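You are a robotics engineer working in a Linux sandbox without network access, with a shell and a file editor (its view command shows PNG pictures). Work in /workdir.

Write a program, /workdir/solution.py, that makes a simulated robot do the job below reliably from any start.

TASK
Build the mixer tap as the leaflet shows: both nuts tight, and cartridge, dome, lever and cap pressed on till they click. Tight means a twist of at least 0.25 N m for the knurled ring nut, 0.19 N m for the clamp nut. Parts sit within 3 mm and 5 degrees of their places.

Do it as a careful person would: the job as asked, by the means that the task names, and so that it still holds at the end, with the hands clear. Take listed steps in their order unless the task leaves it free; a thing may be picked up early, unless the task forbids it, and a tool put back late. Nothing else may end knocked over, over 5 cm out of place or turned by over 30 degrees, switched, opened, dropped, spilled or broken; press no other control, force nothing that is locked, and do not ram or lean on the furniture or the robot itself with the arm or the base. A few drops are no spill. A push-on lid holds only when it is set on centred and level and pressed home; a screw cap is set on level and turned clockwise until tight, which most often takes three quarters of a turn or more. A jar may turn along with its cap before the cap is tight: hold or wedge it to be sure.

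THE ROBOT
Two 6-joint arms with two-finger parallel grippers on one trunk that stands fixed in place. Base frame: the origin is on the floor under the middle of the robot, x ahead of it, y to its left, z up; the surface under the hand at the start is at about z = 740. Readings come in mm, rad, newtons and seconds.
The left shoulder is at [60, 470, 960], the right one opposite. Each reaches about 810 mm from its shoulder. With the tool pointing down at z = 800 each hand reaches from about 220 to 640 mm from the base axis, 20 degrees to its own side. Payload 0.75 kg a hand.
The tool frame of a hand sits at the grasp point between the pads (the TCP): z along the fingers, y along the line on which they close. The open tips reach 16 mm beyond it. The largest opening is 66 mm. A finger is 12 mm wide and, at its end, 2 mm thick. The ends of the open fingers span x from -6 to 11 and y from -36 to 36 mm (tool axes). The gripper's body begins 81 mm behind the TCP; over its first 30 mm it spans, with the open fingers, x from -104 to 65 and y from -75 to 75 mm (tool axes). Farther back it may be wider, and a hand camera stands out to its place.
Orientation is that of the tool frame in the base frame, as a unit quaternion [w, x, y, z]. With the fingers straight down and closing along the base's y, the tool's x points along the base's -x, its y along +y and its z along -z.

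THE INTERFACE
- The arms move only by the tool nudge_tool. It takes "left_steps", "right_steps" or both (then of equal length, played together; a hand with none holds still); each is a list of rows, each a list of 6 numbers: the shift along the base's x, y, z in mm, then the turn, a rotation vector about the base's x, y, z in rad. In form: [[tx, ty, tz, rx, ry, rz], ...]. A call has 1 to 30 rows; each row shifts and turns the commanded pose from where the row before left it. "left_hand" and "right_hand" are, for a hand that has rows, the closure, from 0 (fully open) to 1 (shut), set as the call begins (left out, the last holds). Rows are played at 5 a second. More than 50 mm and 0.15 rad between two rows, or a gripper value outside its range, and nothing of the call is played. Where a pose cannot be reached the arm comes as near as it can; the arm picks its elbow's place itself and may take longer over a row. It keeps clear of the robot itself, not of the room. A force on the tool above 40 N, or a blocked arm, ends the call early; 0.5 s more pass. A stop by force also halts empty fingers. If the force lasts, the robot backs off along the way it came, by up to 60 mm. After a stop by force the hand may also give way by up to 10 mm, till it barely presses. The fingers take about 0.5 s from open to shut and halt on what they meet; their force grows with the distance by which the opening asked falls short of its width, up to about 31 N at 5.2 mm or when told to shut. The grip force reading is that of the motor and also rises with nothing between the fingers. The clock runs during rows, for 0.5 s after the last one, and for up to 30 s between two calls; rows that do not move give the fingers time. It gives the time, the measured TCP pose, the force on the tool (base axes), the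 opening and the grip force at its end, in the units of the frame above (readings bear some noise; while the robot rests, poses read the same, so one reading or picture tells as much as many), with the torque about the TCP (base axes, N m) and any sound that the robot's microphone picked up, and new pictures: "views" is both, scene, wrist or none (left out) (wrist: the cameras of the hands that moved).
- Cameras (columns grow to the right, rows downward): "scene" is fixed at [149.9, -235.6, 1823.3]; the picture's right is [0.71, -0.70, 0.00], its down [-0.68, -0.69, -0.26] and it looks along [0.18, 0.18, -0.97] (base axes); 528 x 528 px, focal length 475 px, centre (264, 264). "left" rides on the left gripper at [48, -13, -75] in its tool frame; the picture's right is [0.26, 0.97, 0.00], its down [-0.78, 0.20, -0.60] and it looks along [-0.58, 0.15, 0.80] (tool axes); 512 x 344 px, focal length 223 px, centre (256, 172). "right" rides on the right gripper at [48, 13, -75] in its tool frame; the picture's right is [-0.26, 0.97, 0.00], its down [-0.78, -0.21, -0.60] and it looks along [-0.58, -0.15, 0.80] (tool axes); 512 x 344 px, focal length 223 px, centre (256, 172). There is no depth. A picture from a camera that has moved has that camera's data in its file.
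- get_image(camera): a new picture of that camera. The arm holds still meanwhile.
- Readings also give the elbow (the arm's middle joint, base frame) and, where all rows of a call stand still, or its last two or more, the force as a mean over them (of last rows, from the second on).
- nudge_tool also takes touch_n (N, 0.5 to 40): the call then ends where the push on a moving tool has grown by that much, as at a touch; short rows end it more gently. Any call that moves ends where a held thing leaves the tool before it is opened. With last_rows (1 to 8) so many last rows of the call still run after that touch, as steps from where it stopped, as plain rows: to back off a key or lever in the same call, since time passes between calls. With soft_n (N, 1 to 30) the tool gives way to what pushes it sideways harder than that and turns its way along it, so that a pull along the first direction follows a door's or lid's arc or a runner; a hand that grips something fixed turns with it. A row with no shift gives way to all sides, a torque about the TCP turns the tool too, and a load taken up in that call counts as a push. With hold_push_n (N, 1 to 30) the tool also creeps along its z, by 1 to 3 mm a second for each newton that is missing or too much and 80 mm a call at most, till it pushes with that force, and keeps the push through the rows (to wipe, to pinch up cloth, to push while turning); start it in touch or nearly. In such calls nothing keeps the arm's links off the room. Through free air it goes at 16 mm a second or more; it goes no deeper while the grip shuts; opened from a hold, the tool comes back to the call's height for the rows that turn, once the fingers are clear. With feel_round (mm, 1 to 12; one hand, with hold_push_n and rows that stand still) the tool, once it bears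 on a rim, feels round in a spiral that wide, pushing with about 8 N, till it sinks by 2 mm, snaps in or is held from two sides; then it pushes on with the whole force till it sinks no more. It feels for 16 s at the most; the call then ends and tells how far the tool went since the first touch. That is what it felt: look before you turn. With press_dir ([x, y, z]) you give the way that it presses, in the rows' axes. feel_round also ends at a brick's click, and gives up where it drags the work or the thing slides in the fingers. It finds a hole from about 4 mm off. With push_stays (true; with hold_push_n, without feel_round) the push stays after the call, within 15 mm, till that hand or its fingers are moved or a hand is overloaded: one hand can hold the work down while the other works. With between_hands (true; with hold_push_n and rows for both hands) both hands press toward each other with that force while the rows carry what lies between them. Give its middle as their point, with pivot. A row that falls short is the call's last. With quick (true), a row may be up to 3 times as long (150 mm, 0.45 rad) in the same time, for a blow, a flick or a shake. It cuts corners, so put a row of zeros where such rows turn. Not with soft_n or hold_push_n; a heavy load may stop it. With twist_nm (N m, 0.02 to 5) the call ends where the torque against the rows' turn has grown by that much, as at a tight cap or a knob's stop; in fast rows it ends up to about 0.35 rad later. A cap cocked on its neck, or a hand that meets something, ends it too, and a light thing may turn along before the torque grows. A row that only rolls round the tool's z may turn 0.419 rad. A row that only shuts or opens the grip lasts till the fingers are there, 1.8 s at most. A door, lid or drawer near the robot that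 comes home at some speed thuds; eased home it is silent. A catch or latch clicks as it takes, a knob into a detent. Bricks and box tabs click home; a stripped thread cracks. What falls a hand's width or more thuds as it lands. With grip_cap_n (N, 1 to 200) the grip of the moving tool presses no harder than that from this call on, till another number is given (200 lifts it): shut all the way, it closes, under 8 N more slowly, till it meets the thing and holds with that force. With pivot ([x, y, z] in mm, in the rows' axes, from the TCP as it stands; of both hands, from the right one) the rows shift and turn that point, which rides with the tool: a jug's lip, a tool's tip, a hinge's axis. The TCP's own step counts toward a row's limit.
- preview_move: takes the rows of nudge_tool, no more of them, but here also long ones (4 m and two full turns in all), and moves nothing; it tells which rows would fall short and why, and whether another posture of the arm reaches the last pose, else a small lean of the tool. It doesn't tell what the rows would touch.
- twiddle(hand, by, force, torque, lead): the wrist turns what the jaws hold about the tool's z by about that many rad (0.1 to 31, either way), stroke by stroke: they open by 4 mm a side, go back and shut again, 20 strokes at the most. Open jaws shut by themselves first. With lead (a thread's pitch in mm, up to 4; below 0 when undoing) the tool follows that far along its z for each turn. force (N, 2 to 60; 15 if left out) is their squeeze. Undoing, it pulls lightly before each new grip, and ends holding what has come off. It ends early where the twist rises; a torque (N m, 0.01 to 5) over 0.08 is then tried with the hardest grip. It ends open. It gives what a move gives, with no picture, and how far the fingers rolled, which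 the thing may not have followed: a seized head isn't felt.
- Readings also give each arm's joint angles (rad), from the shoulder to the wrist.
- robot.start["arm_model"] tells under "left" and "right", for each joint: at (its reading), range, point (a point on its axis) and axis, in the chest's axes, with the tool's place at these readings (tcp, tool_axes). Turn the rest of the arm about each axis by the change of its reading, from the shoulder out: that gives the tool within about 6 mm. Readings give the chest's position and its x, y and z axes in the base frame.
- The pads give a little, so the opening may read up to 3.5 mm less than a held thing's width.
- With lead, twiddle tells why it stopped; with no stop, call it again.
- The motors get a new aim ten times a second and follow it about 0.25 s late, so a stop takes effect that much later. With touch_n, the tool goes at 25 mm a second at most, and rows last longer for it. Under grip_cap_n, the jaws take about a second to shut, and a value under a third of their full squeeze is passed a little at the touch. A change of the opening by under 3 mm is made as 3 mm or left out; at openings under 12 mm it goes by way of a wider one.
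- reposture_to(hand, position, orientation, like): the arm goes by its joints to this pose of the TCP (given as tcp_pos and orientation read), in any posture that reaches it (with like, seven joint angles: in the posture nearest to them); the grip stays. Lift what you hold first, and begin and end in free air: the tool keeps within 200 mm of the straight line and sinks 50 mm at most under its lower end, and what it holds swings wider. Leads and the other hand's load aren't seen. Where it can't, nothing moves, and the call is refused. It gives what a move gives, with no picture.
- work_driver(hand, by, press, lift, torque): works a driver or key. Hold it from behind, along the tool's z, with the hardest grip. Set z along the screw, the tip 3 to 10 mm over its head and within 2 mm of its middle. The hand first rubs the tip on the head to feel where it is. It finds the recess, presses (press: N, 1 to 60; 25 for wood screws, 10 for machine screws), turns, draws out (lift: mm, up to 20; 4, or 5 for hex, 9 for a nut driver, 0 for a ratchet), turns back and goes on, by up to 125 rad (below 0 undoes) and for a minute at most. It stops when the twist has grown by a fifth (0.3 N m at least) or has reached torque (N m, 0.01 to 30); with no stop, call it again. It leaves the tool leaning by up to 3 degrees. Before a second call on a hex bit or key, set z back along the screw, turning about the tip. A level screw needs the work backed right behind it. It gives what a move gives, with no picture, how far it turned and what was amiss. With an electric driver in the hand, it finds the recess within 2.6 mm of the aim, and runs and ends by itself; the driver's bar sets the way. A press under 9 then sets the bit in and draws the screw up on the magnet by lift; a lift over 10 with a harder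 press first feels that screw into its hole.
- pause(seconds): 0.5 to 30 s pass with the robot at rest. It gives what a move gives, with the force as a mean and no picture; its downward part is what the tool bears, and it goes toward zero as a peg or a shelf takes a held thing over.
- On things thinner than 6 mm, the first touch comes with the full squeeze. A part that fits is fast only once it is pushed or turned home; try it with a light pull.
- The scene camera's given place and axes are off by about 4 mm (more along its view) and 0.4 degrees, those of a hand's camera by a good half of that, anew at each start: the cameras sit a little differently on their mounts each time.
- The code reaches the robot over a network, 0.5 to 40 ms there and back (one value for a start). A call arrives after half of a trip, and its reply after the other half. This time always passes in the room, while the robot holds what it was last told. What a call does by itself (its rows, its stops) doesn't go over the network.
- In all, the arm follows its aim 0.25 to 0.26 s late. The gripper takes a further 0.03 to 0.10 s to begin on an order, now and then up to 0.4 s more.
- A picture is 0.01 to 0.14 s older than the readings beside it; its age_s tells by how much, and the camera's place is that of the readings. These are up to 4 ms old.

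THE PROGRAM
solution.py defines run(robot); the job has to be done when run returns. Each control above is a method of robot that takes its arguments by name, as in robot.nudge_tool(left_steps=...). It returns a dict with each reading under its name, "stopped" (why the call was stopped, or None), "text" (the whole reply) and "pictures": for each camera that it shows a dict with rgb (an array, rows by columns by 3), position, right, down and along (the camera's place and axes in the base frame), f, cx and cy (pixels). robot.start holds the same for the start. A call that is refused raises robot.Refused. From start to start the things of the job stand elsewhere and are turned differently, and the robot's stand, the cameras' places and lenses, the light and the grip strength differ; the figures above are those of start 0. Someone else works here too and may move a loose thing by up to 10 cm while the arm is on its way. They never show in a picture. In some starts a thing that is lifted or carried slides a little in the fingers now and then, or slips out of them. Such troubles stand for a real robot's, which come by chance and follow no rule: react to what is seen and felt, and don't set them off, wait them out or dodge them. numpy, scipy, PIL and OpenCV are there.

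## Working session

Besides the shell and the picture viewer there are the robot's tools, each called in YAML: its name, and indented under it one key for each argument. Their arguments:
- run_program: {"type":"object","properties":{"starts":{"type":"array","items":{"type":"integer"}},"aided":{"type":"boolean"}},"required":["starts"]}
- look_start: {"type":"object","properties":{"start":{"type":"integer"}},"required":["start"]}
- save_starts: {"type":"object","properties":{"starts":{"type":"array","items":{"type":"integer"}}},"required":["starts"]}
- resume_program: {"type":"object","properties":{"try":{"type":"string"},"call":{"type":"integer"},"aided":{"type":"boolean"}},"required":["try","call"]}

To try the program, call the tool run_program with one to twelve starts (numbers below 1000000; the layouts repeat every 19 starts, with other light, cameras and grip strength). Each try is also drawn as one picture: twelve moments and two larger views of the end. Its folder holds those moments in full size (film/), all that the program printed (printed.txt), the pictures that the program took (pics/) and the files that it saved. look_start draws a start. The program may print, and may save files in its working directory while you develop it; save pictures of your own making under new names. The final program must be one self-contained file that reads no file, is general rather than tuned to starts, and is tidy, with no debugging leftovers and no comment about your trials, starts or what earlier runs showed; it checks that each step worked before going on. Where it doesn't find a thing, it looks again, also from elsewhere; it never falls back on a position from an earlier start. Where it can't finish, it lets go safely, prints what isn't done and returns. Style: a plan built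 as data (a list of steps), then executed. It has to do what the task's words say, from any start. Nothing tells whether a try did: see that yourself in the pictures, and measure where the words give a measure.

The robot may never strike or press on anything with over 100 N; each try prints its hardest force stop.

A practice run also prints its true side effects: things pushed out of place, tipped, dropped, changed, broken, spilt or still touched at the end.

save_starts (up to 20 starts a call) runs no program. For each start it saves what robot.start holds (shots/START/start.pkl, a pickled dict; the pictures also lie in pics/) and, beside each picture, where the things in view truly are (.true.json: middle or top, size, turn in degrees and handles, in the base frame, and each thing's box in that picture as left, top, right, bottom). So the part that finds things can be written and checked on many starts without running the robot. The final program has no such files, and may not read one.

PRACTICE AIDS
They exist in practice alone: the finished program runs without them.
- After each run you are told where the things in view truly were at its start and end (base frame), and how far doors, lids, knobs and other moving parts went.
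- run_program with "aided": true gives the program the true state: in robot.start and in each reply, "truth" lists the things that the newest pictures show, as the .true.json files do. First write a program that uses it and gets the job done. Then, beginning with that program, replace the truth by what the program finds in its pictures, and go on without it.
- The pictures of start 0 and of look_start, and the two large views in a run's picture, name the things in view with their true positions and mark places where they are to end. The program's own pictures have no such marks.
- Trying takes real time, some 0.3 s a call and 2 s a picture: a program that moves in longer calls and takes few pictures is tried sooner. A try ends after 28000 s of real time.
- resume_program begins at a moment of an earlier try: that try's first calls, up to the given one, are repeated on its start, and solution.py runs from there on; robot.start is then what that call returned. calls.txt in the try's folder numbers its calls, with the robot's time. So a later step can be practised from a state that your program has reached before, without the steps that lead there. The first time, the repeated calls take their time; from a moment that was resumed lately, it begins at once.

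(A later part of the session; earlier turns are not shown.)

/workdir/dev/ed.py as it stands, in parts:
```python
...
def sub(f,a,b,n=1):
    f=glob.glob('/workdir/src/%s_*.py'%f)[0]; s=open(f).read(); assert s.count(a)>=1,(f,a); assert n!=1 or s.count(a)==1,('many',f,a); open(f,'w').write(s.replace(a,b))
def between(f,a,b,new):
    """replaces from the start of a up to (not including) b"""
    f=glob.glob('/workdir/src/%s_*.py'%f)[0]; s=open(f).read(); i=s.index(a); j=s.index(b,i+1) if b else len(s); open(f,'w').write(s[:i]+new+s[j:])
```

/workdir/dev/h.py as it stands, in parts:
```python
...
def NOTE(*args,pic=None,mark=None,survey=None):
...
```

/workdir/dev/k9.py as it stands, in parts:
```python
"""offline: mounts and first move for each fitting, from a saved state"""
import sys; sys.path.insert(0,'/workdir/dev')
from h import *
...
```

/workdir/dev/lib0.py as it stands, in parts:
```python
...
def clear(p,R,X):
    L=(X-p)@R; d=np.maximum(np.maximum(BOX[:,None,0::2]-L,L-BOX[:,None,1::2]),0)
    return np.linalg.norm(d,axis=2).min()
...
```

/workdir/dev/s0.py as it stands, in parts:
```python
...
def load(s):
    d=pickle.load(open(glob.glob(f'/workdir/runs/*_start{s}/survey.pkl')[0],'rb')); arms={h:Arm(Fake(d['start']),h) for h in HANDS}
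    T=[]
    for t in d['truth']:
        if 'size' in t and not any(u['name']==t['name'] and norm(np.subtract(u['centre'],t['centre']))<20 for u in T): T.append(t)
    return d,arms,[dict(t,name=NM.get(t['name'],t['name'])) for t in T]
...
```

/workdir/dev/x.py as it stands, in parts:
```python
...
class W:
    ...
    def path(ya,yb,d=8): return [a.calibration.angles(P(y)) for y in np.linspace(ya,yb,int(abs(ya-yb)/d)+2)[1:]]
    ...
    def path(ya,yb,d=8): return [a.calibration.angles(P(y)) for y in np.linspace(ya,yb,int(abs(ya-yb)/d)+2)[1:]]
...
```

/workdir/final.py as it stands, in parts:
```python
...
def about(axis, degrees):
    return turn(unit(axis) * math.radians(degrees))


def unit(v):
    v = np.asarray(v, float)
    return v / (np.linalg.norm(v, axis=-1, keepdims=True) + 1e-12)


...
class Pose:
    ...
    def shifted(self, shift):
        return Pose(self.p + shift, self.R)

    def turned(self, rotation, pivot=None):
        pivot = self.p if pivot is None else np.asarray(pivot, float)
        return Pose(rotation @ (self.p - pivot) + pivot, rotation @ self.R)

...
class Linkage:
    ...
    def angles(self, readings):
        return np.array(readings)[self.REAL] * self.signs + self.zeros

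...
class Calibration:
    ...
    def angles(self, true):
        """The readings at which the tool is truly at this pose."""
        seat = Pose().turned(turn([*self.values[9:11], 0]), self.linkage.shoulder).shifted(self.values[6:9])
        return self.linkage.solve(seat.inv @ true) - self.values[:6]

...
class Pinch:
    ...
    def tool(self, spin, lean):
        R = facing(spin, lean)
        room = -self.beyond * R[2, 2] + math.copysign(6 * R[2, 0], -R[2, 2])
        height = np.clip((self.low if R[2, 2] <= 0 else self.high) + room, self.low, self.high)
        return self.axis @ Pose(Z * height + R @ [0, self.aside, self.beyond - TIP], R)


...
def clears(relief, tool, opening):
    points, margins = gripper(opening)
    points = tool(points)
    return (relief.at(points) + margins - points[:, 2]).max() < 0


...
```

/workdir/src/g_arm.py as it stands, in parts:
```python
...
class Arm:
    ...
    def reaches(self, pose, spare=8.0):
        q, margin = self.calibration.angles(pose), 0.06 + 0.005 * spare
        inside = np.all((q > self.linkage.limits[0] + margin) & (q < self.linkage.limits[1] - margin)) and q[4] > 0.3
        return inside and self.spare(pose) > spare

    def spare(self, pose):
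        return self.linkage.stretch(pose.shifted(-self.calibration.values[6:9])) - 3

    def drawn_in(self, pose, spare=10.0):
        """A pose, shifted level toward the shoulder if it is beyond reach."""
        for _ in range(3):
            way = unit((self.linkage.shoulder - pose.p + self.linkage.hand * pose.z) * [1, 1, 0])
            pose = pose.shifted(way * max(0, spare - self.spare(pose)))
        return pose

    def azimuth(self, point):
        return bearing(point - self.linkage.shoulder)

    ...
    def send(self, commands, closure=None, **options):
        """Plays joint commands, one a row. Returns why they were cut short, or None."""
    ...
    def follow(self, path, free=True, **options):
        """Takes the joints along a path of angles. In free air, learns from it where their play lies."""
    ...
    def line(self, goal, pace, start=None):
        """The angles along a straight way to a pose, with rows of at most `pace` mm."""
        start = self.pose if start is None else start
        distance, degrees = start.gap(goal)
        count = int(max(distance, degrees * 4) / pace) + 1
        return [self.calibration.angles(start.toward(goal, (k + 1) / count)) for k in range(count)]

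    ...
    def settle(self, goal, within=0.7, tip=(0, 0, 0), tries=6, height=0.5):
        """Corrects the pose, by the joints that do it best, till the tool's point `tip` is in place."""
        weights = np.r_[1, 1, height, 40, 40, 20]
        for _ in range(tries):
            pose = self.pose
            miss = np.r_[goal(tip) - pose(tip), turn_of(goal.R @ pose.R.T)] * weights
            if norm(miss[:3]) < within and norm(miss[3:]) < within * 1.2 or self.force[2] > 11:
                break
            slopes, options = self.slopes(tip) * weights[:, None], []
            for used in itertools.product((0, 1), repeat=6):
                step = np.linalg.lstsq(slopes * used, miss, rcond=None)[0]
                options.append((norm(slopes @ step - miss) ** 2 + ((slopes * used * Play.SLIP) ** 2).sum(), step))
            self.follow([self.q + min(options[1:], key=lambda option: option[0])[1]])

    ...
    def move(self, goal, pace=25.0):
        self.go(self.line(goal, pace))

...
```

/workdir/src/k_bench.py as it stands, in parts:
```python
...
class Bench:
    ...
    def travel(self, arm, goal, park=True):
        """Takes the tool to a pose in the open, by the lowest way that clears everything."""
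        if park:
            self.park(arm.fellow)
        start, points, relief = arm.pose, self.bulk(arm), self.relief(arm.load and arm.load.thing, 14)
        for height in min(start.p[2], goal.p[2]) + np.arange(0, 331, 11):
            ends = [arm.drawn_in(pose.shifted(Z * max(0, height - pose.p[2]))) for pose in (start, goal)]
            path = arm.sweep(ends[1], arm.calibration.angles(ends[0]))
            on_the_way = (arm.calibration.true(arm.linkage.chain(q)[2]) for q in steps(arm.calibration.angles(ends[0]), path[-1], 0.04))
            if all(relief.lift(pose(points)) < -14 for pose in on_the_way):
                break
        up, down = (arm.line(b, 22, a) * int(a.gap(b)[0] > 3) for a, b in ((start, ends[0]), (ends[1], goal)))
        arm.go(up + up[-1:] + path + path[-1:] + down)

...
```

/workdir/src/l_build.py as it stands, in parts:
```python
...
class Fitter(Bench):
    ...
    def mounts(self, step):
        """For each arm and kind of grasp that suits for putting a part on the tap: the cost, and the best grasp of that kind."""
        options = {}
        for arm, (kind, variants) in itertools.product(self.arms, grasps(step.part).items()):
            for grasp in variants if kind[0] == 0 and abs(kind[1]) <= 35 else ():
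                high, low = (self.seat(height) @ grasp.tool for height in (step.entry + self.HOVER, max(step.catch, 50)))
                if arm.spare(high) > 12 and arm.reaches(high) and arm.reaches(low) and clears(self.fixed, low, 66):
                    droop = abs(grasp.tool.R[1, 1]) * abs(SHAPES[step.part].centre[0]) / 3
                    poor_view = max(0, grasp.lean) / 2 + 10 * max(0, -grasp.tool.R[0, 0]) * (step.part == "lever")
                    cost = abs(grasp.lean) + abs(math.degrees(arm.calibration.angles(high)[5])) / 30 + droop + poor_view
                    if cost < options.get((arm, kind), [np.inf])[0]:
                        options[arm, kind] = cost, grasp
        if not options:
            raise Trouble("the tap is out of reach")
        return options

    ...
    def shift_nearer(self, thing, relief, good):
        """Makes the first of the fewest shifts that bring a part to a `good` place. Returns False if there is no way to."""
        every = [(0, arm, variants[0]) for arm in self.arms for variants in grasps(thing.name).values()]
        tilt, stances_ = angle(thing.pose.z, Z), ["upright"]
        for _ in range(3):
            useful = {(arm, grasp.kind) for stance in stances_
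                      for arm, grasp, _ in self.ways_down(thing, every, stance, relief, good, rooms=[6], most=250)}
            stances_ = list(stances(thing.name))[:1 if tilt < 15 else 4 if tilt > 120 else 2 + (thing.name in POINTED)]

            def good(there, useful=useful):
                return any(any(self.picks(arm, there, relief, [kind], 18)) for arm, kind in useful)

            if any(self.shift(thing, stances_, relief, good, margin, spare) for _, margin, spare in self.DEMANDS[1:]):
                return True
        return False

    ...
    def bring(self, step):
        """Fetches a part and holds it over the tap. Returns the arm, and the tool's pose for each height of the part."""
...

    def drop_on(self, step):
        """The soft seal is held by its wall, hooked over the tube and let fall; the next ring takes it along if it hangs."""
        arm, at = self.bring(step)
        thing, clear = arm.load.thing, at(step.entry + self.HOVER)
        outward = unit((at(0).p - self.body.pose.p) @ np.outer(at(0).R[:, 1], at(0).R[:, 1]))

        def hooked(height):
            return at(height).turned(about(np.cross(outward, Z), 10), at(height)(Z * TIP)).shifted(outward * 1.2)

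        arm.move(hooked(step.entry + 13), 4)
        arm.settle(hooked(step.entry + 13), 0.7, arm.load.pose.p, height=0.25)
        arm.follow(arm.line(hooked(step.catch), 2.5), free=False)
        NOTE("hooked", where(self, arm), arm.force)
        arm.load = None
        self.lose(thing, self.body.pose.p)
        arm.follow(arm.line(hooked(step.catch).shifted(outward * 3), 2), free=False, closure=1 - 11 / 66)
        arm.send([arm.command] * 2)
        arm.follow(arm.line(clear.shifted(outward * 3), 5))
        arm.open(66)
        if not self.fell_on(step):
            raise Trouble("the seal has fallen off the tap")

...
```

View /tmp/a.png

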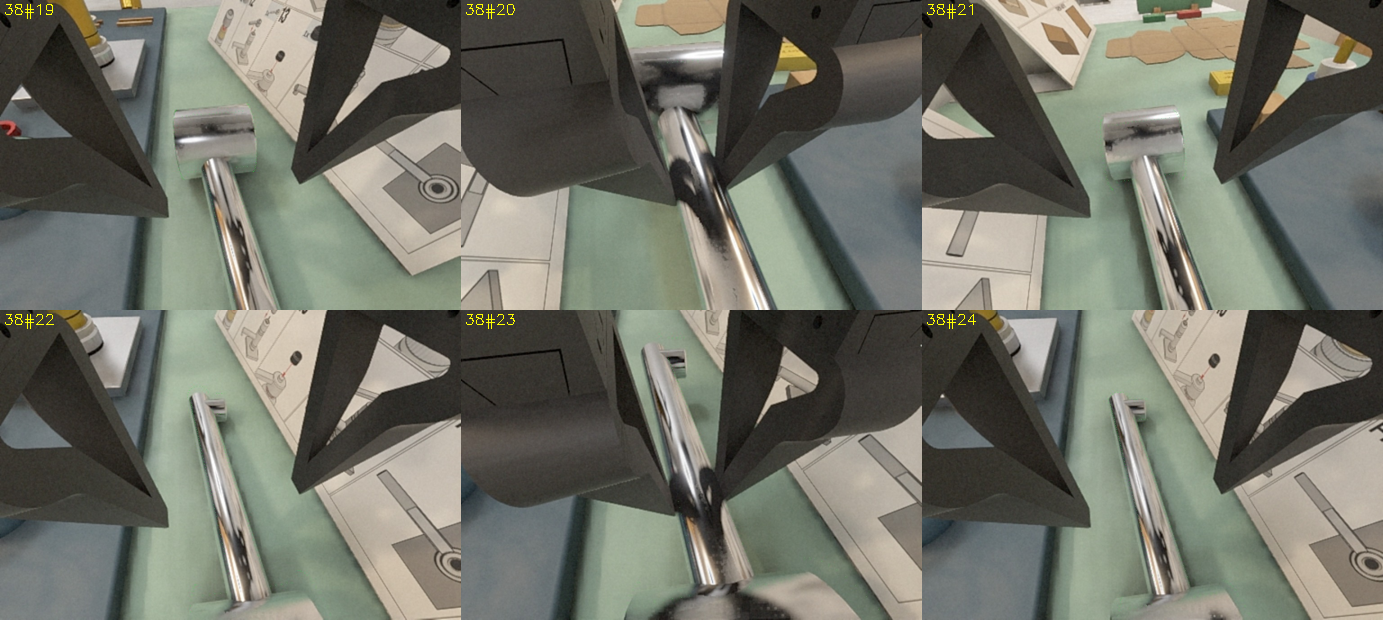

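```bash
cd /workdir; cut -c1-170 runs/035_start41/log.txt | sed -n '/fit the base seal/,$p' | grep -v "^[0-9.]* at \| see \| pick " | cut -c1-150 | head -190
```

```text
184.7 STEP fit the base seal (2) cpu 58 calls 84
211.8 load base seal 4.50 0.91 [3.3 -0.0 -1.2] [1.9 0.2 0.0] #9 T[490.0 -104.0 902.0] t1 y-156
211.8 body 0.75 plate 54.78 [0.2 0.2 -0.0] -0.31 #10 T[491.0 -99.0 820.0] t0 y-90
217.7 over right (0 0 0) 1.85 [-0.5 0.1 136.3 0.1 -0.1] 
222.9 hooked [-1.2 1.9 118.4 7.3 7.1] [12.3 9.4 9.9] 
236.3 body 0.75 plate 150.45 [0.2 -0.0 0.0] -0.24 #11 T[491.0 -99.0 820.0] t0 y-90
236.3 on tap? base seal 0.86 [0.1 0.3 105.4] 14.06 2.35 #12 T[491.0 -99.0 863.0] t15 y-156
236.3 STEP fit the base ring (3) cpu 59 calls 111
253.1 set down base ring [444.2 -242.3 756.0] tilt 0.00 slant 35.00 
262.2 load base ring 57.00 0.62 [0.0 0.1 -1.0] [0.0 -0.4 -0.1] #14 T[446.0 -242.0 783.0] t0 y-41
265.0 down [0.7 1.3 0.4] [-6.1 -3.2 7.6] 
289.8 load base ring 57.90 0.35 [1.6 -0.1 -0.2] [-0.1 1.7 0.0] #17 T[490.0 -99.0 909.0] t0 y-57
289.8 body 0.64 plate 52.00 [-0.1 -0.3 -0.0] -0.37 #18 T[491.0 -99.0 820.0] t0 y-90
293.1 over right (0 0 0) 1.86 [0.6 -0.1 134.3 0.3 -0.0] 
294.7 lower [1.7 0.9 125.6 0.2 -0.3] [3.7 3.1 3.0] 
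296.2 lower [0.2 0.1 114.9 0.1 -0.2] [6.4 4.3 3.3] 
297.7    !! heard: thud None 
297.7 lower [0.3 0.3 107.4 0.2 -0.3] [2.0 1.4 4.5] 
299.3 lower [0.3 0.5 100.2 0.4 -0.5] [1.1 1.5 4.5] 
300.8 lower [0.6 0.5 93.2 0.2 -0.3] [-0.7 -0.7 5.2] 
302.3 lower [0.3 0.6 86.1 0.2 -0.4] [-0.8 -0.2 4.6] 
303.9 lower [0.4 0.3 78.8 0.3 -0.4] [-0.4 -1.1 4.5] 
305.4 lower [-0.5 -0.2 66.9 -0.2 0.1] [-11.6 -9.8 -0.7] 
306.9 lower [-0.1 0.1 58.0 -0.2 -0.1] [-3.1 -3.1 2.5] 
308.4 lower [0.5 0.4 50.5 0.0 -0.2] [0.5 0.5 3.6] 
310.0 lower [0.4 0.7 43.9 0.1 -0.2] [1.0 0.6 3.3] 
315.6 STEP fit the lower slide ring (4) cpu 61 calls 158
337.5 set down slide ring [301.8 106.3 740.0] tilt 0.00 slant 0.00 
340.6 load slide ring 53.10 0.62 [0.2 -0.1 0.1] [0.4 -0.6 0.0] #20 T[304.0 107.0 764.0] t1 y-135
343.6 down [0.4 -1.3 0.2] [-1.9 3.6 7.1] 
376.1 load slide ring 53.40 0.75 [0.2 -0.3 -0.9] [-0.1 -0.1 -0.1] #23 T[491.0 -103.0 908.0] t0 y-121
376.1 body 0.79 plate 69.33 [0.1 -0.1 0.0] -0.18 #24 T[491.0 -99.0 820.0] t0 y-90
380.2 over right (0 -15 0) 14.64 [0.1 -0.0 135.5 -0.7 -0.5] 
381.8 lower [0.2 1.8 124.1 0.0 -0.3] [-5.2 -3.6 1.1] 
383.3 lower [-0.1 1.2 111.9 0.1 -0.2] [-9.2 -7.0 0.5] 
384.8 lower [0.5 0.6 102.1 0.1 -0.1] [1.7 0.0 4.1] 
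386.4 lower [0.5 0.7 93.5 0.1 -0.2] [1.4 0.5 3.6] 
387.9 lower [0.6 0.6 84.6 0.2 -0.3] [1.4 1.3 3.8] 
389.4 lower [0.5 0.8 75.0 0.2 -0.3] [1.8 0.5 4.1] 
391.0 lower [0.5 1.1 65.9 0.2 -0.3] [1.2 1.4 4.2] 
392.5 lower [0.6 0.5 57.1 0.3 -0.4] [1.7 1.0 2.9] 
394.0 lower [-0.5 -0.3 47.0 -0.1 -0.0] [-3.5 -2.6 2.2] 
395.6 lower [0.6 0.8 39.8 0.1 -0.3] [1.6 1.8 4.2] 
401.3 STEP make room for the spout (5) cpu 64 calls 210
415.0 set down dome [432.2 -242.3 756.0] tilt 0.00 slant 25.00 
419.1 load dome 54.60 0.79 [0.8 -0.3 -0.7] [0.3 0.6 1.2] #26 T[434.0 -242.0 795.0] t1 y-13
422.2 down [-0.4 0.3 0.7] [4.6 3.7 10.6] 
427.1 STEP fit the spout (6) cpu 66 calls 225
446.0 load spout 55.50 0.48 [1.1 -0.3 -1.0] [-0.2 1.3 -0.0] #29 T[405.0 -97.0 929.0] t1 y-91
446.0 body 0.77 plate 45.81 [-0.4 0.2 -0.0] -0.32 #30 T[491.0 -99.0 820.0] t0 y-90
449.2 over right (0 -5 270) 4.19 [0.4 0.4 134.6 0.0 0.1] 
450.8 lower [0.1 1.0 120.6 -0.0 0.4] [18.9 15.3 -0.8] 
452.3 lower [-0.7 -0.2 105.8 0.0 0.2] [19.4 15.5 -1.3] 
453.8 lower [-0.1 -0.4 93.4 0.1 -0.0] [2.4 2.8 1.5] 
455.4 lower [-0.4 -0.1 82.0 0.1 -0.0] [1.0 1.5 1.0] 
456.9 lower [0.2 0.1 72.6 0.2 -0.1] [2.0 1.6 1.6] 
458.4 lower [-0.2 -0.2 61.7 0.2 -0.1] [3.1 2.7 0.5] 
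459.9 lower [-0.1 0.4 52.0 0.2 -0.1] [2.0 1.1 1.6] 
461.5 lower [-0.4 -0.1 41.5 0.1 -0.2] [0.2 1.1 1.2] 
462.6 lower [0.2 -0.1 38.5 0.0 -0.1] [-11.8 -10.5 -0.2] 
468.4 STEP fit the upper slide ring (7) cpu 67 calls 250
489.6 set down slide ring [301.8 106.3 740.0] tilt 0.00 slant 0.00 
494.7 load slide ring 53.40 0.61 [-0.1 -0.4 0.9] [-0.2 -0.7 -0.0] #32 T[303.0 107.0 766.0] t0 y-165
497.8 down [0.3 -0.6 -0.5] [-3.7 5.1 5.9] 
527.5 load slide ring 53.70 0.72 [0.9 -0.4 -0.4] [0.0 0.1 0.0] #35 T[491.0 -99.0 905.0] t0 y-151
527.5 body 0.77 plate 65.42 [0.1 0.2 -0.0] -0.22 #36 T[491.0 -99.0 820.0] t0 y-90
529.0 over right (0 -15 0) 15.00 [0.2 -0.3 136.6 0.2 -0.2] 
530.5 lower [0.7 -0.5 126.5 0.0 -0.3] [1.1 0.6 3.6] 
532.0 lower [1.3 -0.6 116.0 -0.1 -0.2] [2.6 1.6 2.1] 
533.5 lower [0.6 -0.1 105.3 -0.1 -0.2] [1.8 2.1 3.3] 
535.1 lower [0.8 0.2 95.1 -0.2 -0.2] [1.5 0.3 4.7] 
539.2 STEP start the ring nut (8) cpu 69 calls 288
556.1 set down ring nut [301.9 118.3 740.0] tilt 0.00 slant 0.00 
559.4 load ring nut 54.30 0.63 [0.3 -0.1 -0.7] [-0.5 0.1 -0.0] #38 T[303.0 118.0 770.0] t0 y82
562.5 down [0.2 0.2 0.5] [-5.0 6.0 5.5] 
592.9 load ring nut 54.60 0.48 [0.4 0.1 -1.1] [0.0 -0.5 -0.1] #41 T[492.0 -103.0 906.0] t0 y36
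592.9 body 0.66 plate 37.78 [-0.2 -0.2 0.0] -0.06 #42 T[491.0 -99.0 820.0] t0 y-90
595.4 over right (0 15 0) 14.38 [0.5 0.2 135.4 -0.3 -0.4] 
597.0 lower [-0.5 1.0 124.8 -0.1 0.0] [1.1 2.4 3.5] 
598.5 lower [-1.9 -0.1 113.1 -0.2 0.4] [0.0 1.4 2.8] 
600.0 lower [0.1 0.1 105.7 0.0 -0.1] [1.5 0.7 6.5] 
604.1 started 102 [0.4 0.8 105.0 -0.1 -0.5] [-12.8 -13.8 -1.7] 
607.9 STEP point the spout to the front (9) cpu 71 calls 325
616.4 body 0.75 plate 133.05 [0.3 -0.0 -0.0] -0.20 #43 T[491.0 -99.0 820.0] t0 y-90
616.4 on tap? spout 0.62 [-0.0 0.7 38.3] 0.92 -0.09 #44 T[405.0 -99.0 823.0] t2 y-90
616.4 STEP tighten the ring nut (10) cpu 72 calls 329
624.8 body 0.73 plate 134.29 [0.2 0.3 0.0] -0.24 #45 T[491.0 -99.0 820.0] t0 y-90
628.1 body 0.72 plate 59.84 [0.1 -0.1 -0.0] -0.32 #46 T[491.0 -99.0 820.0] t0 y-90
654.6 turn 390 slant 0.47 twist -0.02 0.05 [-2.3 -1.9 -9.8] 
657.6 body 0.60 plate 36.00 [-0.4 -0.0 0.0] -0.30 #47 T[491.0 -99.0 820.0] t0 y-90
683.0 turn 678 slant 0.29 twist -0.01 0.06 [10.7 9.2 -7.4] 
685.8 body 0.62 plate 35.00 [-0.1 0.0 0.0] -0.39 #48 T[491.0 -99.0 820.0] t0 y-90
712.7 turn 966 slant 0.29 twist 0.02 0.12 [-9.1 -9.1 -5.8] 
715.7 body 0.64 plate 35.00 [-0.2 -0.3 0.0] -0.30 #49 T[491.0 -99.0 820.0] t0 y-90
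736.8    !! stopped in row 14 (right hand): the torque grew by the amount asked; the commanded pose is now the measured on 
738.1 careful 1050 twist 0.02 0.08 [10.5 9.7 7.9] 
739.4 careful 1056 twist 0.05 0.08 [-11.8 -11.1 2.9] 
740.7 careful 1062 twist 0.05 0.12 [-3.9 -3.7 8.7] 
742.8    !! stopped in row 7 (right hand): the torque grew by the amount asked; the commanded pose is now the measured one 
744.1 careful 1104 twist 0.56 0.57 [8.4 7.7 8.0] 
748.5 STEP set the cartridge in (11) cpu 74 calls 379
769.6 load cartridge 22.50 0.43 [0.5 -0.2 0.5] [0.3 -0.5 0.2] #51 T[492.0 -104.0 936.0] t1 y112
769.6 body 0.64 plate 47.56 [-0.7 -0.1 -0.0] -0.14 #52 T[491.0 -99.0 820.0] t0 y-90
776.8 over right (0 5 0) 4.53 [1.3 0.5 135.6 -0.1 -0.6] 
778.4 lower [0.2 -0.4 124.6 -0.1 -0.1] [13.7 12.8 2.2] 
779.9 lower [-0.1 -0.5 114.9 -0.0 0.1] [6.3 6.0 -0.5] 
781.4 lower [0.9 0.4 107.6 0.3 -0.1] [4.7 3.4 7.5] 
783.0 press 8 [0.7 0.0 104.1 -0.1 0.0] [-7.6 -6.8 2.0] 
784.5 press 14 [1.0 0.1 102.0 -0.1 0.0] [-3.0 -2.7 11.0] 
786.0    !! heard: snap None 
786.0 press 20 [0.6 -0.1 97.5 -0.2 0.2] [3.9 3.6 16.5] 
790.2 STEP click the cartridge home (12) cpu 75 calls 408
790.2 STEP start the clamp nut (13) cpu 75 calls 408
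809.8 set down clamp nut [313.9 130.3 740.0] tilt 0.00 slant 30.00 
814.3 load clamp nut 47.70 0.45 [0.5 -0.1 -0.2] [-0.0 0.8 -0.0] #54 T[313.0 129.0 775.0] t0 y-55
817.6 down [1.3 -0.4 -0.5] [-7.2 8.9 4.7] 
852.2 load clamp nut 47.70 0.57 [0.1 -0.2 0.1] [0.1 -0.6 0.3] #57 T[490.0 -101.0 949.0] t0 y-10
852.2 body 0.72 plate 50.24 [0.9 -0.1 0.0] -0.29 #58 T[491.0 -99.0 820.0] t0 y-90
853.5 over right (0 -20 0) 20.39 [0.2 -0.2 173.2 -0.2 -0.2] 
855.3 lower [0.5 0.5 161.6 -0.2 -0.0] [-7.7 -4.9 -0.4] 
856.8 lower [0.9 0.8 153.3 -0.1 0.2] [15.6 12.0 1.2] 
858.3 lower [0.6 0.4 144.5 -0.1 0.2] [16.5 11.2 1.3] 
859.8 lower [1.9 0.7 139.0 0.1 -0.2] [12.8 9.0 1.0] 
861.4 lower [2.6 0.8 134.6 0.2 -0.5] [14.4 9.2 0.5] 
862.9 lower [2.3 1.3 128.7 0.5 0.2] [-2.3 -2.1 6.7] 
864.4 lower [2.6 1.5 129.1 0.4 -0.5] [11.8 8.0 5.5] 
865.9 wiggle 9 [0.2 -0.5 120.6 -0.8 0.3] [-12.9 -8.0 -0.5] 
871.7 started 78 [-0.1 0.0 120.0 0.2 0.4] [1.5 0.6 -1.7] 
876.2 STEP tighten the clamp nut (14) cpu 78 calls 452
886.2 body 0.54 plate 118.97 [0.3 0.2 0.0] -0.41 #59 T[491.0 -99.0 820.0] t0 y-90
889.5 body 0.50 plate 57.28 [0.2 0.2 0.0] -0.31 #60 T[491.0 -99.0 820.0] t0 y-90
913.7 turn 366 slant 0.12 twist 0.02 0.11 [-7.5 -6.0 -9.6] 
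916.7 body 0.36 plate 37.00 [-0.7 -0.2 0.0] -0.49 #61 T[491.0 -99.0 820.0] t0 y-90
945.2 turn 654 slant 0.52 twist -0.01 0.03 [1.2 1.9 -0.4] 
948.3 body 0.39 plate 37.00 [-1.1 -0.6 0.0] -0.47 #62 T[491.0 -99.0 820.0] t0 y-90
977.0 turn 942 slant 0.38 twist 0.01 0.07 [-8.1 -7.6 0.5] 
980.0 body 0.47 plate 37.98 [0.3 0.1 0.0] -0.52 #63 T[491.0 -99.0 820.0] t0 y-90
1002.9    !! stopped in row 25 (right hand): the torque grew by the amount asked; the commanded pose is now the measured on 
1004.3 careful 1092 twist 0.46 0.39 [7.2 6.2 1.2] 
1008.4 STEP fit the limiter ring (15) cpu 81 calls 503
1025.5 set down limiter ring [312.2 -229.7 740.0] tilt 0.00 slant 35.00 
1029.7 load limiter ring 30.30 0.69 [-0.2 0.0 0.2] [0.1 1.3 0.5] #65 T[315.0 -229.0 767.0] t1 y-65
1033.8 down [-0.7 -1.2 0.4] [-4.4 -3.8 8.8] 
1064.3 load limiter ring 30.60 0.75 [-0.2 -0.1 0.0] [0.1 -2.7 -0.0] #68 T[491.0 -99.0 944.0] t0 y-65
1064.3 body 0.59 plate 44.42 [0.4 0.0 -0.0] -0.31 #69 T[491.0 -99.0 820.0] t0 y-90
1067.5 over right (0 5 0) 2.47 [0.2 0.0 172.6 0.2 -0.2] 
1069.1 lower [0.2 0.5 162.7 0.2 -0.0] [3.2 3.4 3.6] 
1070.6 lower [0.8 -0.4 151.6 -0.1 0.2] [4.0 3.5 3.9] 
1072.2 lower [-0.3 -0.4 141.7 -0.2 -0.1] [11.3 9.4 -0.2] 
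1073.5 lower [0.5 0.5 138.0 0.0 -0.1] [-9.9 -8.5 3.1] 
1077.7 STEP set the dome on (16) cpu 83 calls 546
1097.5 load dome 54.60 0.63 [-0.4 -0.3 -0.2] [0.0 -0.7 -0.0] #71 T[490.0 -98.0 956.0] t0 y-56
1097.5 body 0.51 plate 38.25 [-0.3 -0.2 -0.0] -0.19 #72 T[491.0 -99.0 820.0] t0 y-90
1100.0 over right (0 5 0) 4.54 [0.3 0.5 172.9 0.3 0.2] 
1101.5 lower [0.6 -1.8 161.7 -0.3 0.0] [13.3 11.9 1.1] 
1103.1 lower [1.4 -1.2 153.0 -0.1 -0.1] [12.9 11.5 1.5] 
1104.6 lower [0.1 -1.0 141.8 0.1 0.0] [-1.1 -0.9 1.5] 
1106.2 lower [1.1 -0.3 132.4 -0.1 -0.3] [1.3 2.7 3.0] 
1107.7 lower [0.4 -0.5 121.4 -0.1 -0.2] [4.2 3.1 3.4] 
1109.0 lower [0.7 0.1 115.3 0.1 -0.3] [3.8 3.5 6.1] 
1110.5 press 8 [0.8 0.1 115.1 0.1 -0.3] [2.0 0.8 9.5] 
1112.0 press 14 [0.9 -0.0 114.9 -0.1 -0.2] [-6.3 -5.8 13.5] 
1113.6 press 20 [1.1 -0.0 114.7 -0.1 -0.1] [2.2 2.5 19.9] 
1115.1    !! heard: snap None 
1115.1 press 26 [1.1 0.0 112.6 -0.0 -0.0] [4.4 4.4 22.9] 
1119.9 STEP click the dome home (17) cpu 85 calls 570
1119.9 STEP set the lever on (18) cpu 85 calls 570
1150.9 load lever 42.60 0.70 [-1.3 0.0 -0.8] [0.2 -0.1 -0.3] #74 T[446.0 -100.0 953.0] t0 y-89
1150.9 body 0.57 plate 69.63 [-0.3 0.3 -0.0] -0.35 #75 T[491.0 -99.0 820.0] t0 y-90
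1153.3 over right (0 -5 195) 4.89 [0.7 0.1 173.2 0.1 -0.0] 
1154.8 lower [-0.1 0.5 162.2 0.2 0.3] [14.7 13.7 1.3] 
1156.4 lower [0.3 0.4 154.1 0.2 0.0] [15.6 13.0 2.8] 
1157.9 press 8 [-0.0 -0.4 153.6 0.1 -0.0] [2.0 0.9 8.5] 
1159.4 press 14 [0.3 0.0 153.3 0.1 0.1] [-3.6 -3.1 12.4] 
1160.9 press 20 [0.4 0.0 153.1 0.1 0.1] [-5.7 -6.3 16.8] 
1162.5    !! heard: snap None 
1162.5 press 26 [0.7 -0.2 152.0 0.2 0.1] [5.1 4.5 25.1] 
1166.2 STEP click the lever home (19) cpu 87 calls 595
1166.2 STEP set the cap on (20) cpu 87 calls 595
1209.1 set down cap [467.4 -410.5 766.5] tilt 180.00 slant 0.00 
1213.8 load cap 22.80 0.59 [-0.5 -0.2 1.7] [0.2 -1.7 0.0] #77 T[471.0 -411.0 783.0] t180 y-93
1218.7 down [-0.2 0.3 -1.3] [-6.3 -0.6 3.5] 
1242.4 set down cap [452.4 -415.6 768.0] tilt 90.00 slant 55.00 
1248.9 load cap 22.80 0.49 [-0.3 0.2 -0.2] [0.0 1.4 0.0] #80 T[458.0 -411.0 788.0] t91 y-30
1252.0 down [-0.6 0.6 0.1] [-7.3 1.3 8.3] 
1273.8 set down cap [455.4 -410.4 756.0] tilt 0.00 slant 55.00 
1281.1 load cap 22.80 0.81 [-0.4 0.0 -1.2] [0.1 -1.8 -0.8] #83 T[458.0 -410.0 783.0] t1 y-104
1285.0 down [0.8 -0.2 1.6] [-6.7 -3.5 11.4] 
1316.6 load cap 22.80 0.56 [-1.0 0.1 0.3] [0.0 -0.2 -0.0] #86 T[491.0 -99.0 959.0] t0 y-45
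1316.6 body 0.62 plate 43.64 [0.1 -0.1 0.0] -0.14 #87 T[491.0 -99.0 820.0] t0 y-90
```

```bash
cd /workdir; cat dev/ed.py; grep -n "calibration.angles" src/*.py | cut -c1-170
```

```text
import glob
def sub(f,a,b,n=1):
    f=glob.glob('/workdir/src/%s_*.py'%f)[0]; s=open(f).read(); assert s.count(a)>=1,(f,a); assert n!=1 or s.count(a)==1,('many',f,a); open(f,'w').write(s.replace(a,b))
def between(f,a,b,new):
    """replaces from the start of a up to (not including) b"""
    f=glob.glob('/workdir/src/%s_*.py'%f)[0]; s=open(f).read(); i=s.index(a); j=s.index(b,i+1) if b else len(s); open(f,'w').write(s[:i]+new+s[j:])
src/g_arm.py:87:        q, margin = self.calibration.angles(pose), 0.06 + 0.005 * spare
src/g_arm.py:150:        q = self.calibration.angles(goal)
src/g_arm.py:159:        return [self.calibration.angles(start.toward(goal, (k + 1) / count)) for k in range(count)]
src/g_arm.py:163:        start, end = self.q if start is None else start, self.calibration.angles(goal)
src/k_bench.py:59:            path = arm.sweep(ends[1], arm.calibration.angles(ends[0]))
src/k_bench.py:60:            on_the_way = (arm.calibration.true(arm.linkage.chain(q)[2]) for q in steps(arm.calibration.angles(ends[0]), path[-1], 0.04))
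src/k_bench.py:223:                roll = abs(math.degrees(arm.calibration.angles(tool)[5]))
src/l_build.py:60:                    cost = abs(grasp.lean) + abs(math.degrees(arm.calibration.angles(high)[5])) / 30 + droop + poor_view
src/l_build.py:285:            arm.follow([arm.calibration.angles(tool) for tool in tools], free=False)
src/l_build.py:347:            arm.follow([arm.calibration.angles(pose) for pose in turns], free=False, twist_nm=0.35)
src/l_build.py:358:            jump = poses and abs(arm.calibration.angles(pose) - arm.calibration.angles(poses[-1])).max() > 1
src/l_build.py:388:            arm.go([arm.calibration.angles(pose) for pose in poses[now::-2] + poses[:1]])
src/l_build.py:393:            if self.turn_nut(arm, [arm.calibration.angles(pose) for pose in poses]):
```

```bash
cd /workdir; cat > /tmp/w/e1.py <<'E'
import sys; sys.path.insert(0,'/workdir/dev')
from ed import *
sub('g','''    def azimuth(self, point):''','''    def angles(self, pose):
        """The angles for a pose, or for a near one if it is beyond the arm."""
        return np.clip(self.calibration.angles(self.drawn_in(pose, 0)), *self.linkage.limits + [[0.03], [-0.03]])

    def azimuth(self, point):''')
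sub('g','q = self.calibration.angles(goal)\n','q = self.angles(goal)\n')
sub('g','[self.calibration.angles(start.toward','[self.angles(start.toward')
sub('g','else start, self.calibration.angles(goal)','else start, self.angles(goal)')
sub('g','''        for _ in range(3):
            way = unit((self.linkage.shoulder - pose.p + self.linkage.hand * pose.z) * [1, 1, 0])
            pose = pose.shifted(way * max(0, spare - self.spare(pose)))
        return pose''','''        for _ in range(3):
            if (lack := spare - self.spare(pose)) > 0:
                pose = pose.shifted(unit((self.linkage.shoulder - pose.p + self.linkage.hand * pose.z) * [1, 1, 0]) * lack)
        return pose''')
sub('g','''        weights = np.r_[1, 1, height, 40, 40, 20]
''','''        goal, weights = self.drawn_in(goal, 0), np.r_[1, 1, height, 40, 40, 20]
''')
sub('g','''            self.follow([self.q + min(options[1:], key=lambda option: option[0])[1]])''','''            step = min(options[1:], key=lambda option: option[0])[1]
            self.follow([self.q + step / max(1, abs(step).max() / 0.05)])''')
sub('k','arm.calibration.angles(','arm.angles(',0)
sub('l','arm.calibration.angles(','arm.angles(',0)
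sub('k','arm.drawn_in(pose.shifted(Z * max(0, height - pose.p[2])))','arm.drawn_in(pose.shifted(Z * max(0, height - pose.p[2])))')
# hooked
sub('l','''                if arm.spare(high) > 12 and arm.reaches(high) and arm.reaches(low) and clears(self.fixed, low, 66):
''','''                poses = [high, low] + [self.hooked(high)] * (step.action is Fitter.drop_on)
                if arm.spare(high) > 12 and all(map(arm.reaches, poses)) and clears(self.fixed, low, 66):
''')
between('l','    def drop_on(self, step):','        NOTE("hooked"','''    def outward(self, tool):
        """The way from the tap's axis to a tool that holds a ring by its wall."""
        return tool.R[:, 1] * np.sign((tool.p - self.body.pose.p) @ tool.R[:, 1])

    def hooked(self, tool):
        """That tool, tipped so that the ring's far side hangs low."""
        return tool.turned(about(np.cross(self.outward(tool), Z), 10), tool(Z * TIP)).shifted(self.outward(tool) * 1.2)

    def drop_on(self, step):
        """The soft seal is held by its wall, hooked over the tube and let fall; the next ring takes it along if it hangs."""
        arm, at = self.bring(step)
        thing, aside = arm.load.thing, self.outward(at(0)) * 3
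        high, low = (self.hooked(at(height)) for height in (step.entry + 13, step.catch))
        arm.move(high, 4)
        arm.settle(high, 0.7, arm.load.pose.p, height=0.25)
        arm.follow(arm.line(low, 2.5), free=False)
''')
sub('l','''        arm.follow(arm.line(hooked(step.catch).shifted(outward * 3), 2), free=False, closure=1 - 11 / 66)
        arm.send([arm.command] * 2)
        arm.follow(arm.line(clear.shifted(outward * 3), 5))
''','''        arm.follow(arm.line(low.shifted(aside), 2), free=False, closure=1 - 11 / 66)
        arm.send([arm.command] * 2)
        arm.follow(arm.line(high.shifted(aside + Z * 5), 5))
''')
E
python3 /tmp/w/e1.py; grep -n "def steps" -A6 src/*.py; grep -n "def offset" -A5 src/*.py; sed -n 1,400p src/i_find.py
```

```text
src/b_shapes.py:71:def steps(first, last, step):
src/b_shapes.py-72-    return np.linspace(first, last, int(np.max(np.abs(np.subtract(last, first))) / step) + 2)
src/b_shapes.py-73-
src/b_shapes.py-74-
src/b_shapes.py-75-def grid(*axes):
src/b_shapes.py-76-    return np.stack(np.meshgrid(*axes, indexing="ij"), -1).reshape(-1, len(axes))
src/b_shapes.py-77-
src/f_fit.py:16:def offset(pose, origin):
src/f_fit.py-17-    return np.r_[pose.p - origin.p, turn_of(pose.R @ origin.R.T)]
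src/f_fit.py-18-
src/f_fit.py-19-
src/f_fit.py-20-def agreement(picture, edges, within=0.9):
src/f_fit.py-21-    """The weight of the matched edges that lie on the model's outline."""


# ---------------------------------------------------------------- finding things

PALE, BLACK, WHITE, SCARLET, YELLOW, AZURE, BARE, EVERY = range(8)
COLOURS = {"base seal": BLACK, "cap": BLACK, "slide ring": WHITE, "limiter ring": SCARLET, "clamp nut": YELLOW, "cartridge": AZURE}
LEAFLET_FOOT = np.array([(0, y, 0) for y in np.linspace(-210, 210, 40)])
LEAFLET_SLOPE = 2.1     # the steepest that it stands


def seek(thing, pictures, shifts, yaws, blur):
    """Tries the outline of a thing that stands level at all shifts and yaws, and fits it. Returns the share that is seen."""
    start, options = thing.pose, []
    for yaw in yaws:
        thing.pose, scores = start.turned(about(Z, yaw)), np.zeros(len(shifts))
        for picture in pictures:
            points, _, normals, _, weights, rows = (values[::4] for values in picture.expect(thing))
            rise = picture.rise(blur, picture.project(points + shifts[:, None]), normals, thing.shape.wires[rows, 12:15])
            scores += np.clip(rise * 8 * blur, 0, 1) @ weights
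        options.append((scores.max(), thing.pose.shifted(shifts[scores.argmax()])))
    thing.pose = max(options, key=lambda option: option[0])[1]
    return fit(thing, pictures, ON_A_SURFACE, (8, 5, 3, 2))


def tones(colours):
    """Redness, blueness and lightness."""
    red, green, blue = np.moveaxis(np.log(colours + 4), -1, 0)
    return np.stack([red - green, blue - green, green], -1)


def board_tone(pictures, board):
    points = board.pose(grid(steps(-95, 95, 10), steps(-330, 330, 10), [0]))
    return np.median(np.concatenate([tones(p.sample(p.project(points)))[p.shows(p.project(points))] for p in pictures]), 0)


class Haze:
    """For each point in the space over the table: the share of the pictures that show each colour there."""

    LAYER, LAYERS = 6.0, 15

    def __init__(self, pictures, ground):
        self.ground, (rows, columns) = ground, Relief.SIZE
        votes = np.zeros((2, self.LAYERS, rows, columns, 4), np.float32)
        for picture in pictures:
            red, blue, light = np.moveaxis(tones(picture.image) - picture.board_tone, -1, 0)
            grey = (red > 0.075) & (red < 0.32) & (blue > -0.4)
            masks = np.stack([(red > 0.075) & (red < 0.6) & (blue > -0.7), grey & (light < 0.2), grey & (light > 0.65), red > 0.7,
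                              (blue < -0.7) & (red < 0.7), blue > 0.15, (red < 0.075) & (abs(blue + 0.1) < 0.25), red < 9], -1)
            rays = unit(np.c_[grid(*map(np.arange, red.shape))[:, ::-1] - picture.centre, np.full(red.size, picture.f)])
            weight = np.clip(-rays @ picture.camera.R[2] - 0.45, 0, 1).reshape(red.shape) * widened(picture.free, -12)
            masks = masks * np.float32(weight[..., None] * (250 / (picture.camera.p[2] - TABLE_Z)) ** 2)
            halves = [np.ascontiguousarray(half) for half in np.split(masks, 2, -1)]
            lens = np.array([[picture.f, 0, picture.centre[0]], [0, picture.f, picture.centre[1]], Z]) @ picture.camera.R.T
            for layer in range(self.LAYERS):
                first = ground.board([*LOW + Relief.CELL / 2, TABLE_Z - BOARD_Z + layer * self.LAYER]) - picture.camera.p
                plane = lens @ np.c_[ground.board.R[:, 1::-1] * Relief.CELL, first]
                ahead = np.uint8(plane[2, 0] * np.arange(columns) + plane[2, 1] * np.arange(rows)[:, None] > -plane[2, 2])
                for total, half in zip(votes, halves):
                    seen = cv2.warpPerspective(half, plane, (columns, rows), flags=cv2.WARP_INVERSE_MAP | cv2.INTER_NEAREST)
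                    cv2.add(total[layer], seen, total[layer], ahead)
        votes = np.moveaxis(votes, -1, 1).reshape(8, self.LAYERS, rows, columns)
        self.shares = votes[:EVERY] / (votes[EVERY] + 0.01)
        self.shares[PALE] *= TABLE_Z + self.LAYER * np.arange(self.LAYERS)[:, None, None] > ground.heights - 2

    def voxels(self, points):
        layers = np.clip(np.rint((points[..., 2] - TABLE_Z) / self.LAYER), 0, self.LAYERS - 1).astype(np.int32)
        return layers * np.int32(Relief.SIZE.prod()) + self.ground.cells(points)

    def contrast(self, colour, points, ways, across=((-2.5, 4),)):
        """How much more of a colour there is inside an outline than outside."""
        inside, outside = (sum(self.shares[colour].take(self.voxels(points + k * ways)) for k in side) for side in zip(*across))
        return (inside - outside).mean(-1) / len(across)

    def rate(self, colour, shape, wires, poses):
        origins, axes = np.array([pose.p for pose in poses]), np.array([pose.R.T for pose in poses])
        points, ways, _ = outline(wires, axes[:, :, 2] * 400 + shape.centre)
        return self.contrast(colour, points @ axes + origins[:, None], ways @ axes, ((-1.5, 2), (-3.5, 5)))

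    def scan(self, colour, points, ways, places):
        """The mean contrast of an outline about the origin, when it is put at each of the places."""
        origin, shares = self.ground.board([1, 1, TABLE_Z - BOARD_Z]), self.shares[colour]
        inside, outside = (self.voxels(origin + points + k * ways) - self.voxels(origin) for k in (-2.5, 4))
        voxels = self.voxels(places)[:, None]
        return (shares.take(voxels + inside, mode="clip") - shares.take(voxels + outside, mode="clip")).mean(1)


def find_leaflet(haze):
    """The leaflet's foot, a pale straight edge behind the board. Returns the heights of the leaflet."""
    ground, options = haze.ground, []
    places = ground.board(grid(steps(105, 250, 3), steps(-200, 200, 8), [TABLE_Z - BOARD_Z]))
    ends = np.array([(x, y, 1.7 * x) for x in (5, 10, 15, 20) for y in (-210, 210)])
    points, ways = np.r_[LEAFLET_FOOT, ends], np.r_[LEAFLET_FOOT * 0 - X, unit(ends * Y)] * 1.5
    for yaw in np.arange(-24, 24.1, 1.5):
        R = ground.board.R @ about(Z, yaw)
        scores = haze.contrast(PALE, points @ R.T + places[:, None], ways @ R.T)
        options.append((scores.max(), Pose(places[scores.argmax()], R)))
    score, foot = max(options, key=lambda option: option[0])
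    local = foot.inv(ground.places)
    return np.float32(TABLE_Z + np.clip(local[..., 0] * LEAFLET_SLOPE, 0, 280) * (abs(local[..., 1]) < 220) * (score > 0.15))


def find_table(haze):
    """Which cells lie over the table, near enough to the board."""
    bare = widened(widened(np.uint8(haze.shares[BARE, 1] > 0.7), -10), 10)
    hull = cv2.convexHull(max(cv2.findContours(bare, cv2.RETR_EXTERNAL, cv2.CHAIN_APPROX_SIMPLE)[0], key=cv2.contourArea))
    return widened(cv2.fillConvexPoly(np.zeros_like(bare), hull, 1), -8) * (abs(haze.ground.board.inv(haze.ground.places)[..., 1]) < 430)


def skyline(shape, axes, colour, count=48):
    """The numbers of some wires that show from above and border on the colour."""
    eye = axes.T @ Z * 400 + shape.centre
    points, ways, shown = outline(shape.wires, eye)
    beside = Shape.beside(shape.wires, points, ways)
    shown &= (colour == PALE) | np.all(shape.wires[:, 12:15] == shape.wires[0, 12:15], 1)
    rows = np.flatnonzero(shown & ~shape.hides(beside, eye) & (shape.depth(beside + 3.5 * ways) < 0))
    lengths = np.cumsum(shape.wires[rows, 17])
    return rows[np.searchsorted(lengths, np.linspace(0, lengths[-1], count, endpoint=False))]


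def guesses(name, haze, free):
    """For each stance of a part the poses, at rest, in which it fits the haze best. `free` marks the cells to try."""
    shape, colour, ground = SHAPES[name], COLOURS.get(name, PALE), haze.ground
    hazy = widened((haze.shares[colour, :11].max(0) > 0.5) * free, min(shape.radius, 28))
    places = ground.places[::2, ::2][(hazy * free)[::2, ::2] > 0]
    for stance, rest in stances(name).items():
        if stance == "on its other side" and name not in POINTED or stance == "upside down" and name in EITHER_WAY_UP:
            continue
        wires, spins = shape.wires[skyline(shape, rest.R, colour)], name in POINTED or "side" in stance
        points, ways, _ = outline(wires, rest.R[2] * 400 + shape.centre)
        turns = np.array([about(Z, yaw) for yaw in np.arange(0, 360, min(15, 700 / shape.radius) if spins else 360)])
        scores = np.array([haze.scan(colour, rest(points) @ R.T, ways @ (R @ rest.R).T, places) for R in turns])
        which, where = np.unravel_index(np.argsort(-scores, None)[:200 if spins else 2000], scores.shape)
        if not len(where):
            return
        poses = come_to_rest(shape, places[where], turns[which] @ rest.R, ground)
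        scores = haze.rate(colour, shape, wires, poses)
        marks = np.array([pose([shape.centre, shape.centre + 45 * Z] + [-shape.radius * X] * (name in POINTED)) for pose in poses])
        for _ in range(2 + (stance == "upright") * (1 + 2 * (colour == PALE))):
            best = scores.argmax()
            if scores[best] > 0.06:
                yield poses[best]
            scores[norm(marks - marks[best]).max(1) < max(12, shape.radius / 3)] = 0


def best_views(thing, pictures, count):
    """The pictures that show most of a thing's outline."""
    points = thing.pose(thing.shape.wires[::6, :3])
    merits = [(p.shows(p.project(points)) / norm(points - p.camera.p)).sum() for p in pictures]
    return [pictures[k] for k in np.argsort(merits)[::-1][:count] if merits[k] > 0]


def sharpness(shape, poses, pictures, blur=1.3):
    """For each of many poses of a shape, how well the pictures show its outline there."""
    wires = shape.wires[::1 + len(shape.wires) // 90]
    origins, axes = np.array([pose.p for pose in poses])[:, None], np.array([pose.R.T for pose in poses])
    found, sought = 0, 1
    for picture in pictures:
        eyes = np.array([pose.inv(picture.camera.p) for pose in poses])
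        points, ways, shown = outline(wires, eyes)
        middle = len(poses) // 2
        shown &= ~shape.hides(Shape.beside(wires, points[middle], ways[middle]), eyes[middle])
        pixels = picture.project(points @ axes + origins)
        normals = unit(picture.project((points + ways * 0.1) @ axes + origins) - pixels)
        rise, weights = np.maximum(picture.rise(blur, pixels, normals, wires[:, 12:15]), 0), shown * picture.shows(pixels) * wires[:, 17]
        found, sought = found + (rise / (rise + 0.1 / blur) * weights).sum(1), sought + weights.sum(1)
    return found / sought


def polish(thing, pictures, ground):
    """Slides and turns a part, at rest, to where its outline is sharpest."""
    shape = thing.shape
    for stride in (8, 8, 4) * (thing.name in POINTED) + (3, 3, 1.5):
        spins = thing.name in POINTED or abs(thing.pose.z[2]) < 0.3
        near = grid([-stride, 0, stride], [-stride, 0, stride], [-stride, 0, stride] if spins else [0])
        axes = [about(Z, k * 50 / shape.radius) @ thing.pose.R for k in near[:, 2]]
        poses = come_to_rest(shape, thing.centre + near, axes, ground, (8, 8, 4, 2, 1))
        thing.pose = poses[sharpness(shape, poses, pictures).argmax()]


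def lies_flat(thing):
    return any(abs(angle(thing.pose.z, Z) - angle(rest.z, Z)) < 1.5 for rest in stances(thing.name).values())


def examine(thing, pictures, ground, others=()):
    """Fits a part that lies at rest. Returns the share of its outline that is seen, and how much outline that is."""
    polish(thing, pictures, ground)
    if lies_flat(thing):
        share = fit(thing, pictures, (3, 3, 0.2, 0.1, 0.1, 5), (3, 2, 2), others)
    else:
        share = fit(thing, pictures, (3, 3, 2, 6, 6, 6), (5, 4, 3, 2, 2), others)
    return share - 0.05 * (not lies_flat(thing)), sum(p.expect(thing, others)[4].sum() for p in pictures)


def fit_in_hand(thing, picture, soft, others):
    """Fits a part between the fingers, where it may have slid or pivoted. Returns the share of its outline that is seen."""
    axes, held = np.kron(np.eye(2), picture.tool.R), picture.tool.inv @ thing.pose
    prior = axes @ stiffness((2, 1, 2, 5, 4, 2) if soft else (2, 0.4, 2, 0.7, 3, 2)) @ axes.T
    share = fit(thing, [picture], prior, (9, 6, 4, 3, 2), others)
    if share < 0.65:
        poses = [picture.tool @ held.turned(about(Y, pitch), Z * 12).shifted([x, 0, z])
                 for pitch, x, z in grid(range(-36, 37, 6), steps(-8, 8, 2.1), steps(-4, 8, 2.1))]
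        for k in np.argsort(-sharpness(thing.shape, poses, [picture], 2.5))[:4]:
            other = Thing(thing.name, thing.shape, poses[k])
            better = fit(other, [picture], prior, (6, 4, 3, 2), others)
            if better > share + 0.12:
                thing.pose, share = other.pose, better
    return share


def clash(a, b):
    near = norm(a.centre - b.centre) < a.shape.radius + b.shape.radius
    if not near:
        return False
    points = b.pose.inv(a.pose(a.shape.surface(4)))
    return norm(a.centre - b.centre) < 20 or (b.shape.depth(points) > 0).mean() > 0.04


def assign(options, names, things):
    """Chooses, from the options (share, amount of outline, thing), the parts with these names that stay clear of the things."""
    chosen = []
    for share, _, thing in sorted(options, key=lambda option: (0.3 - option[0]) * option[1] ** 0.4):
        wanted = names.count(thing.name) > sum(other.name == thing.name for _, other in chosen)
        if share > 0.3 and wanted and not any(clash(thing, other) for other in things + [other for _, other in chosen]):
            chosen.append((share, thing))
    for pair in itertools.combinations(range(len(chosen)), 2):
        a, b = (chosen[k] for k in pair)
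        swapped = [max(((share, thing) for share, _, thing in options
                        if thing.name == named.name and norm((thing.centre - placed.centre)[:2]) < 8),
                       key=lambda option: option[0], default=(-1, None)) for named, placed in ((a[1], b[1]), (b[1], a[1]))]
        if swapped[0][0] + swapped[1][0] > a[0] + b[0] + 0.01:
            chosen[pair[0]], chosen[pair[1]] = swapped
    return [thing for _, thing in chosen]


def find_parts(names, pictures, haze, free, known):
    """Returns those of the named parts that are found in the free cells, clear of the known things."""
    found = []
    for family in (COLOURS, POINTED, names, names):
        missing = [name for name in names if name in family]
        for thing in found:
            if thing.name in missing:
                missing.remove(thing.name)
        taken = np.uint8(Relief(haze.ground.board).plus(known[1:] + found, 4).heights > TABLE_Z)
        taken = cv2.drawContours(taken, cv2.findContours(taken, cv2.RETR_EXTERNAL, cv2.CHAIN_APPROX_SIMPLE)[0], -1, 1, -1)
        haze.shares[:BARE] *= free * (1 - taken)
        options = []
        for name in dict.fromkeys(missing):
            for pose in guesses(name, haze, free * (1 - taken)):
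                thing = Thing(name, SHAPES[name], pose)
                if not any(clash(thing, other) for other in known[1:] + found):
                    options.append((*examine(thing, best_views(thing, pictures, 5), haze.ground, known[:2]), thing))
        OPTIONS.extend(options)
        found += assign(options, missing, known[1:] + found)
    return found
```

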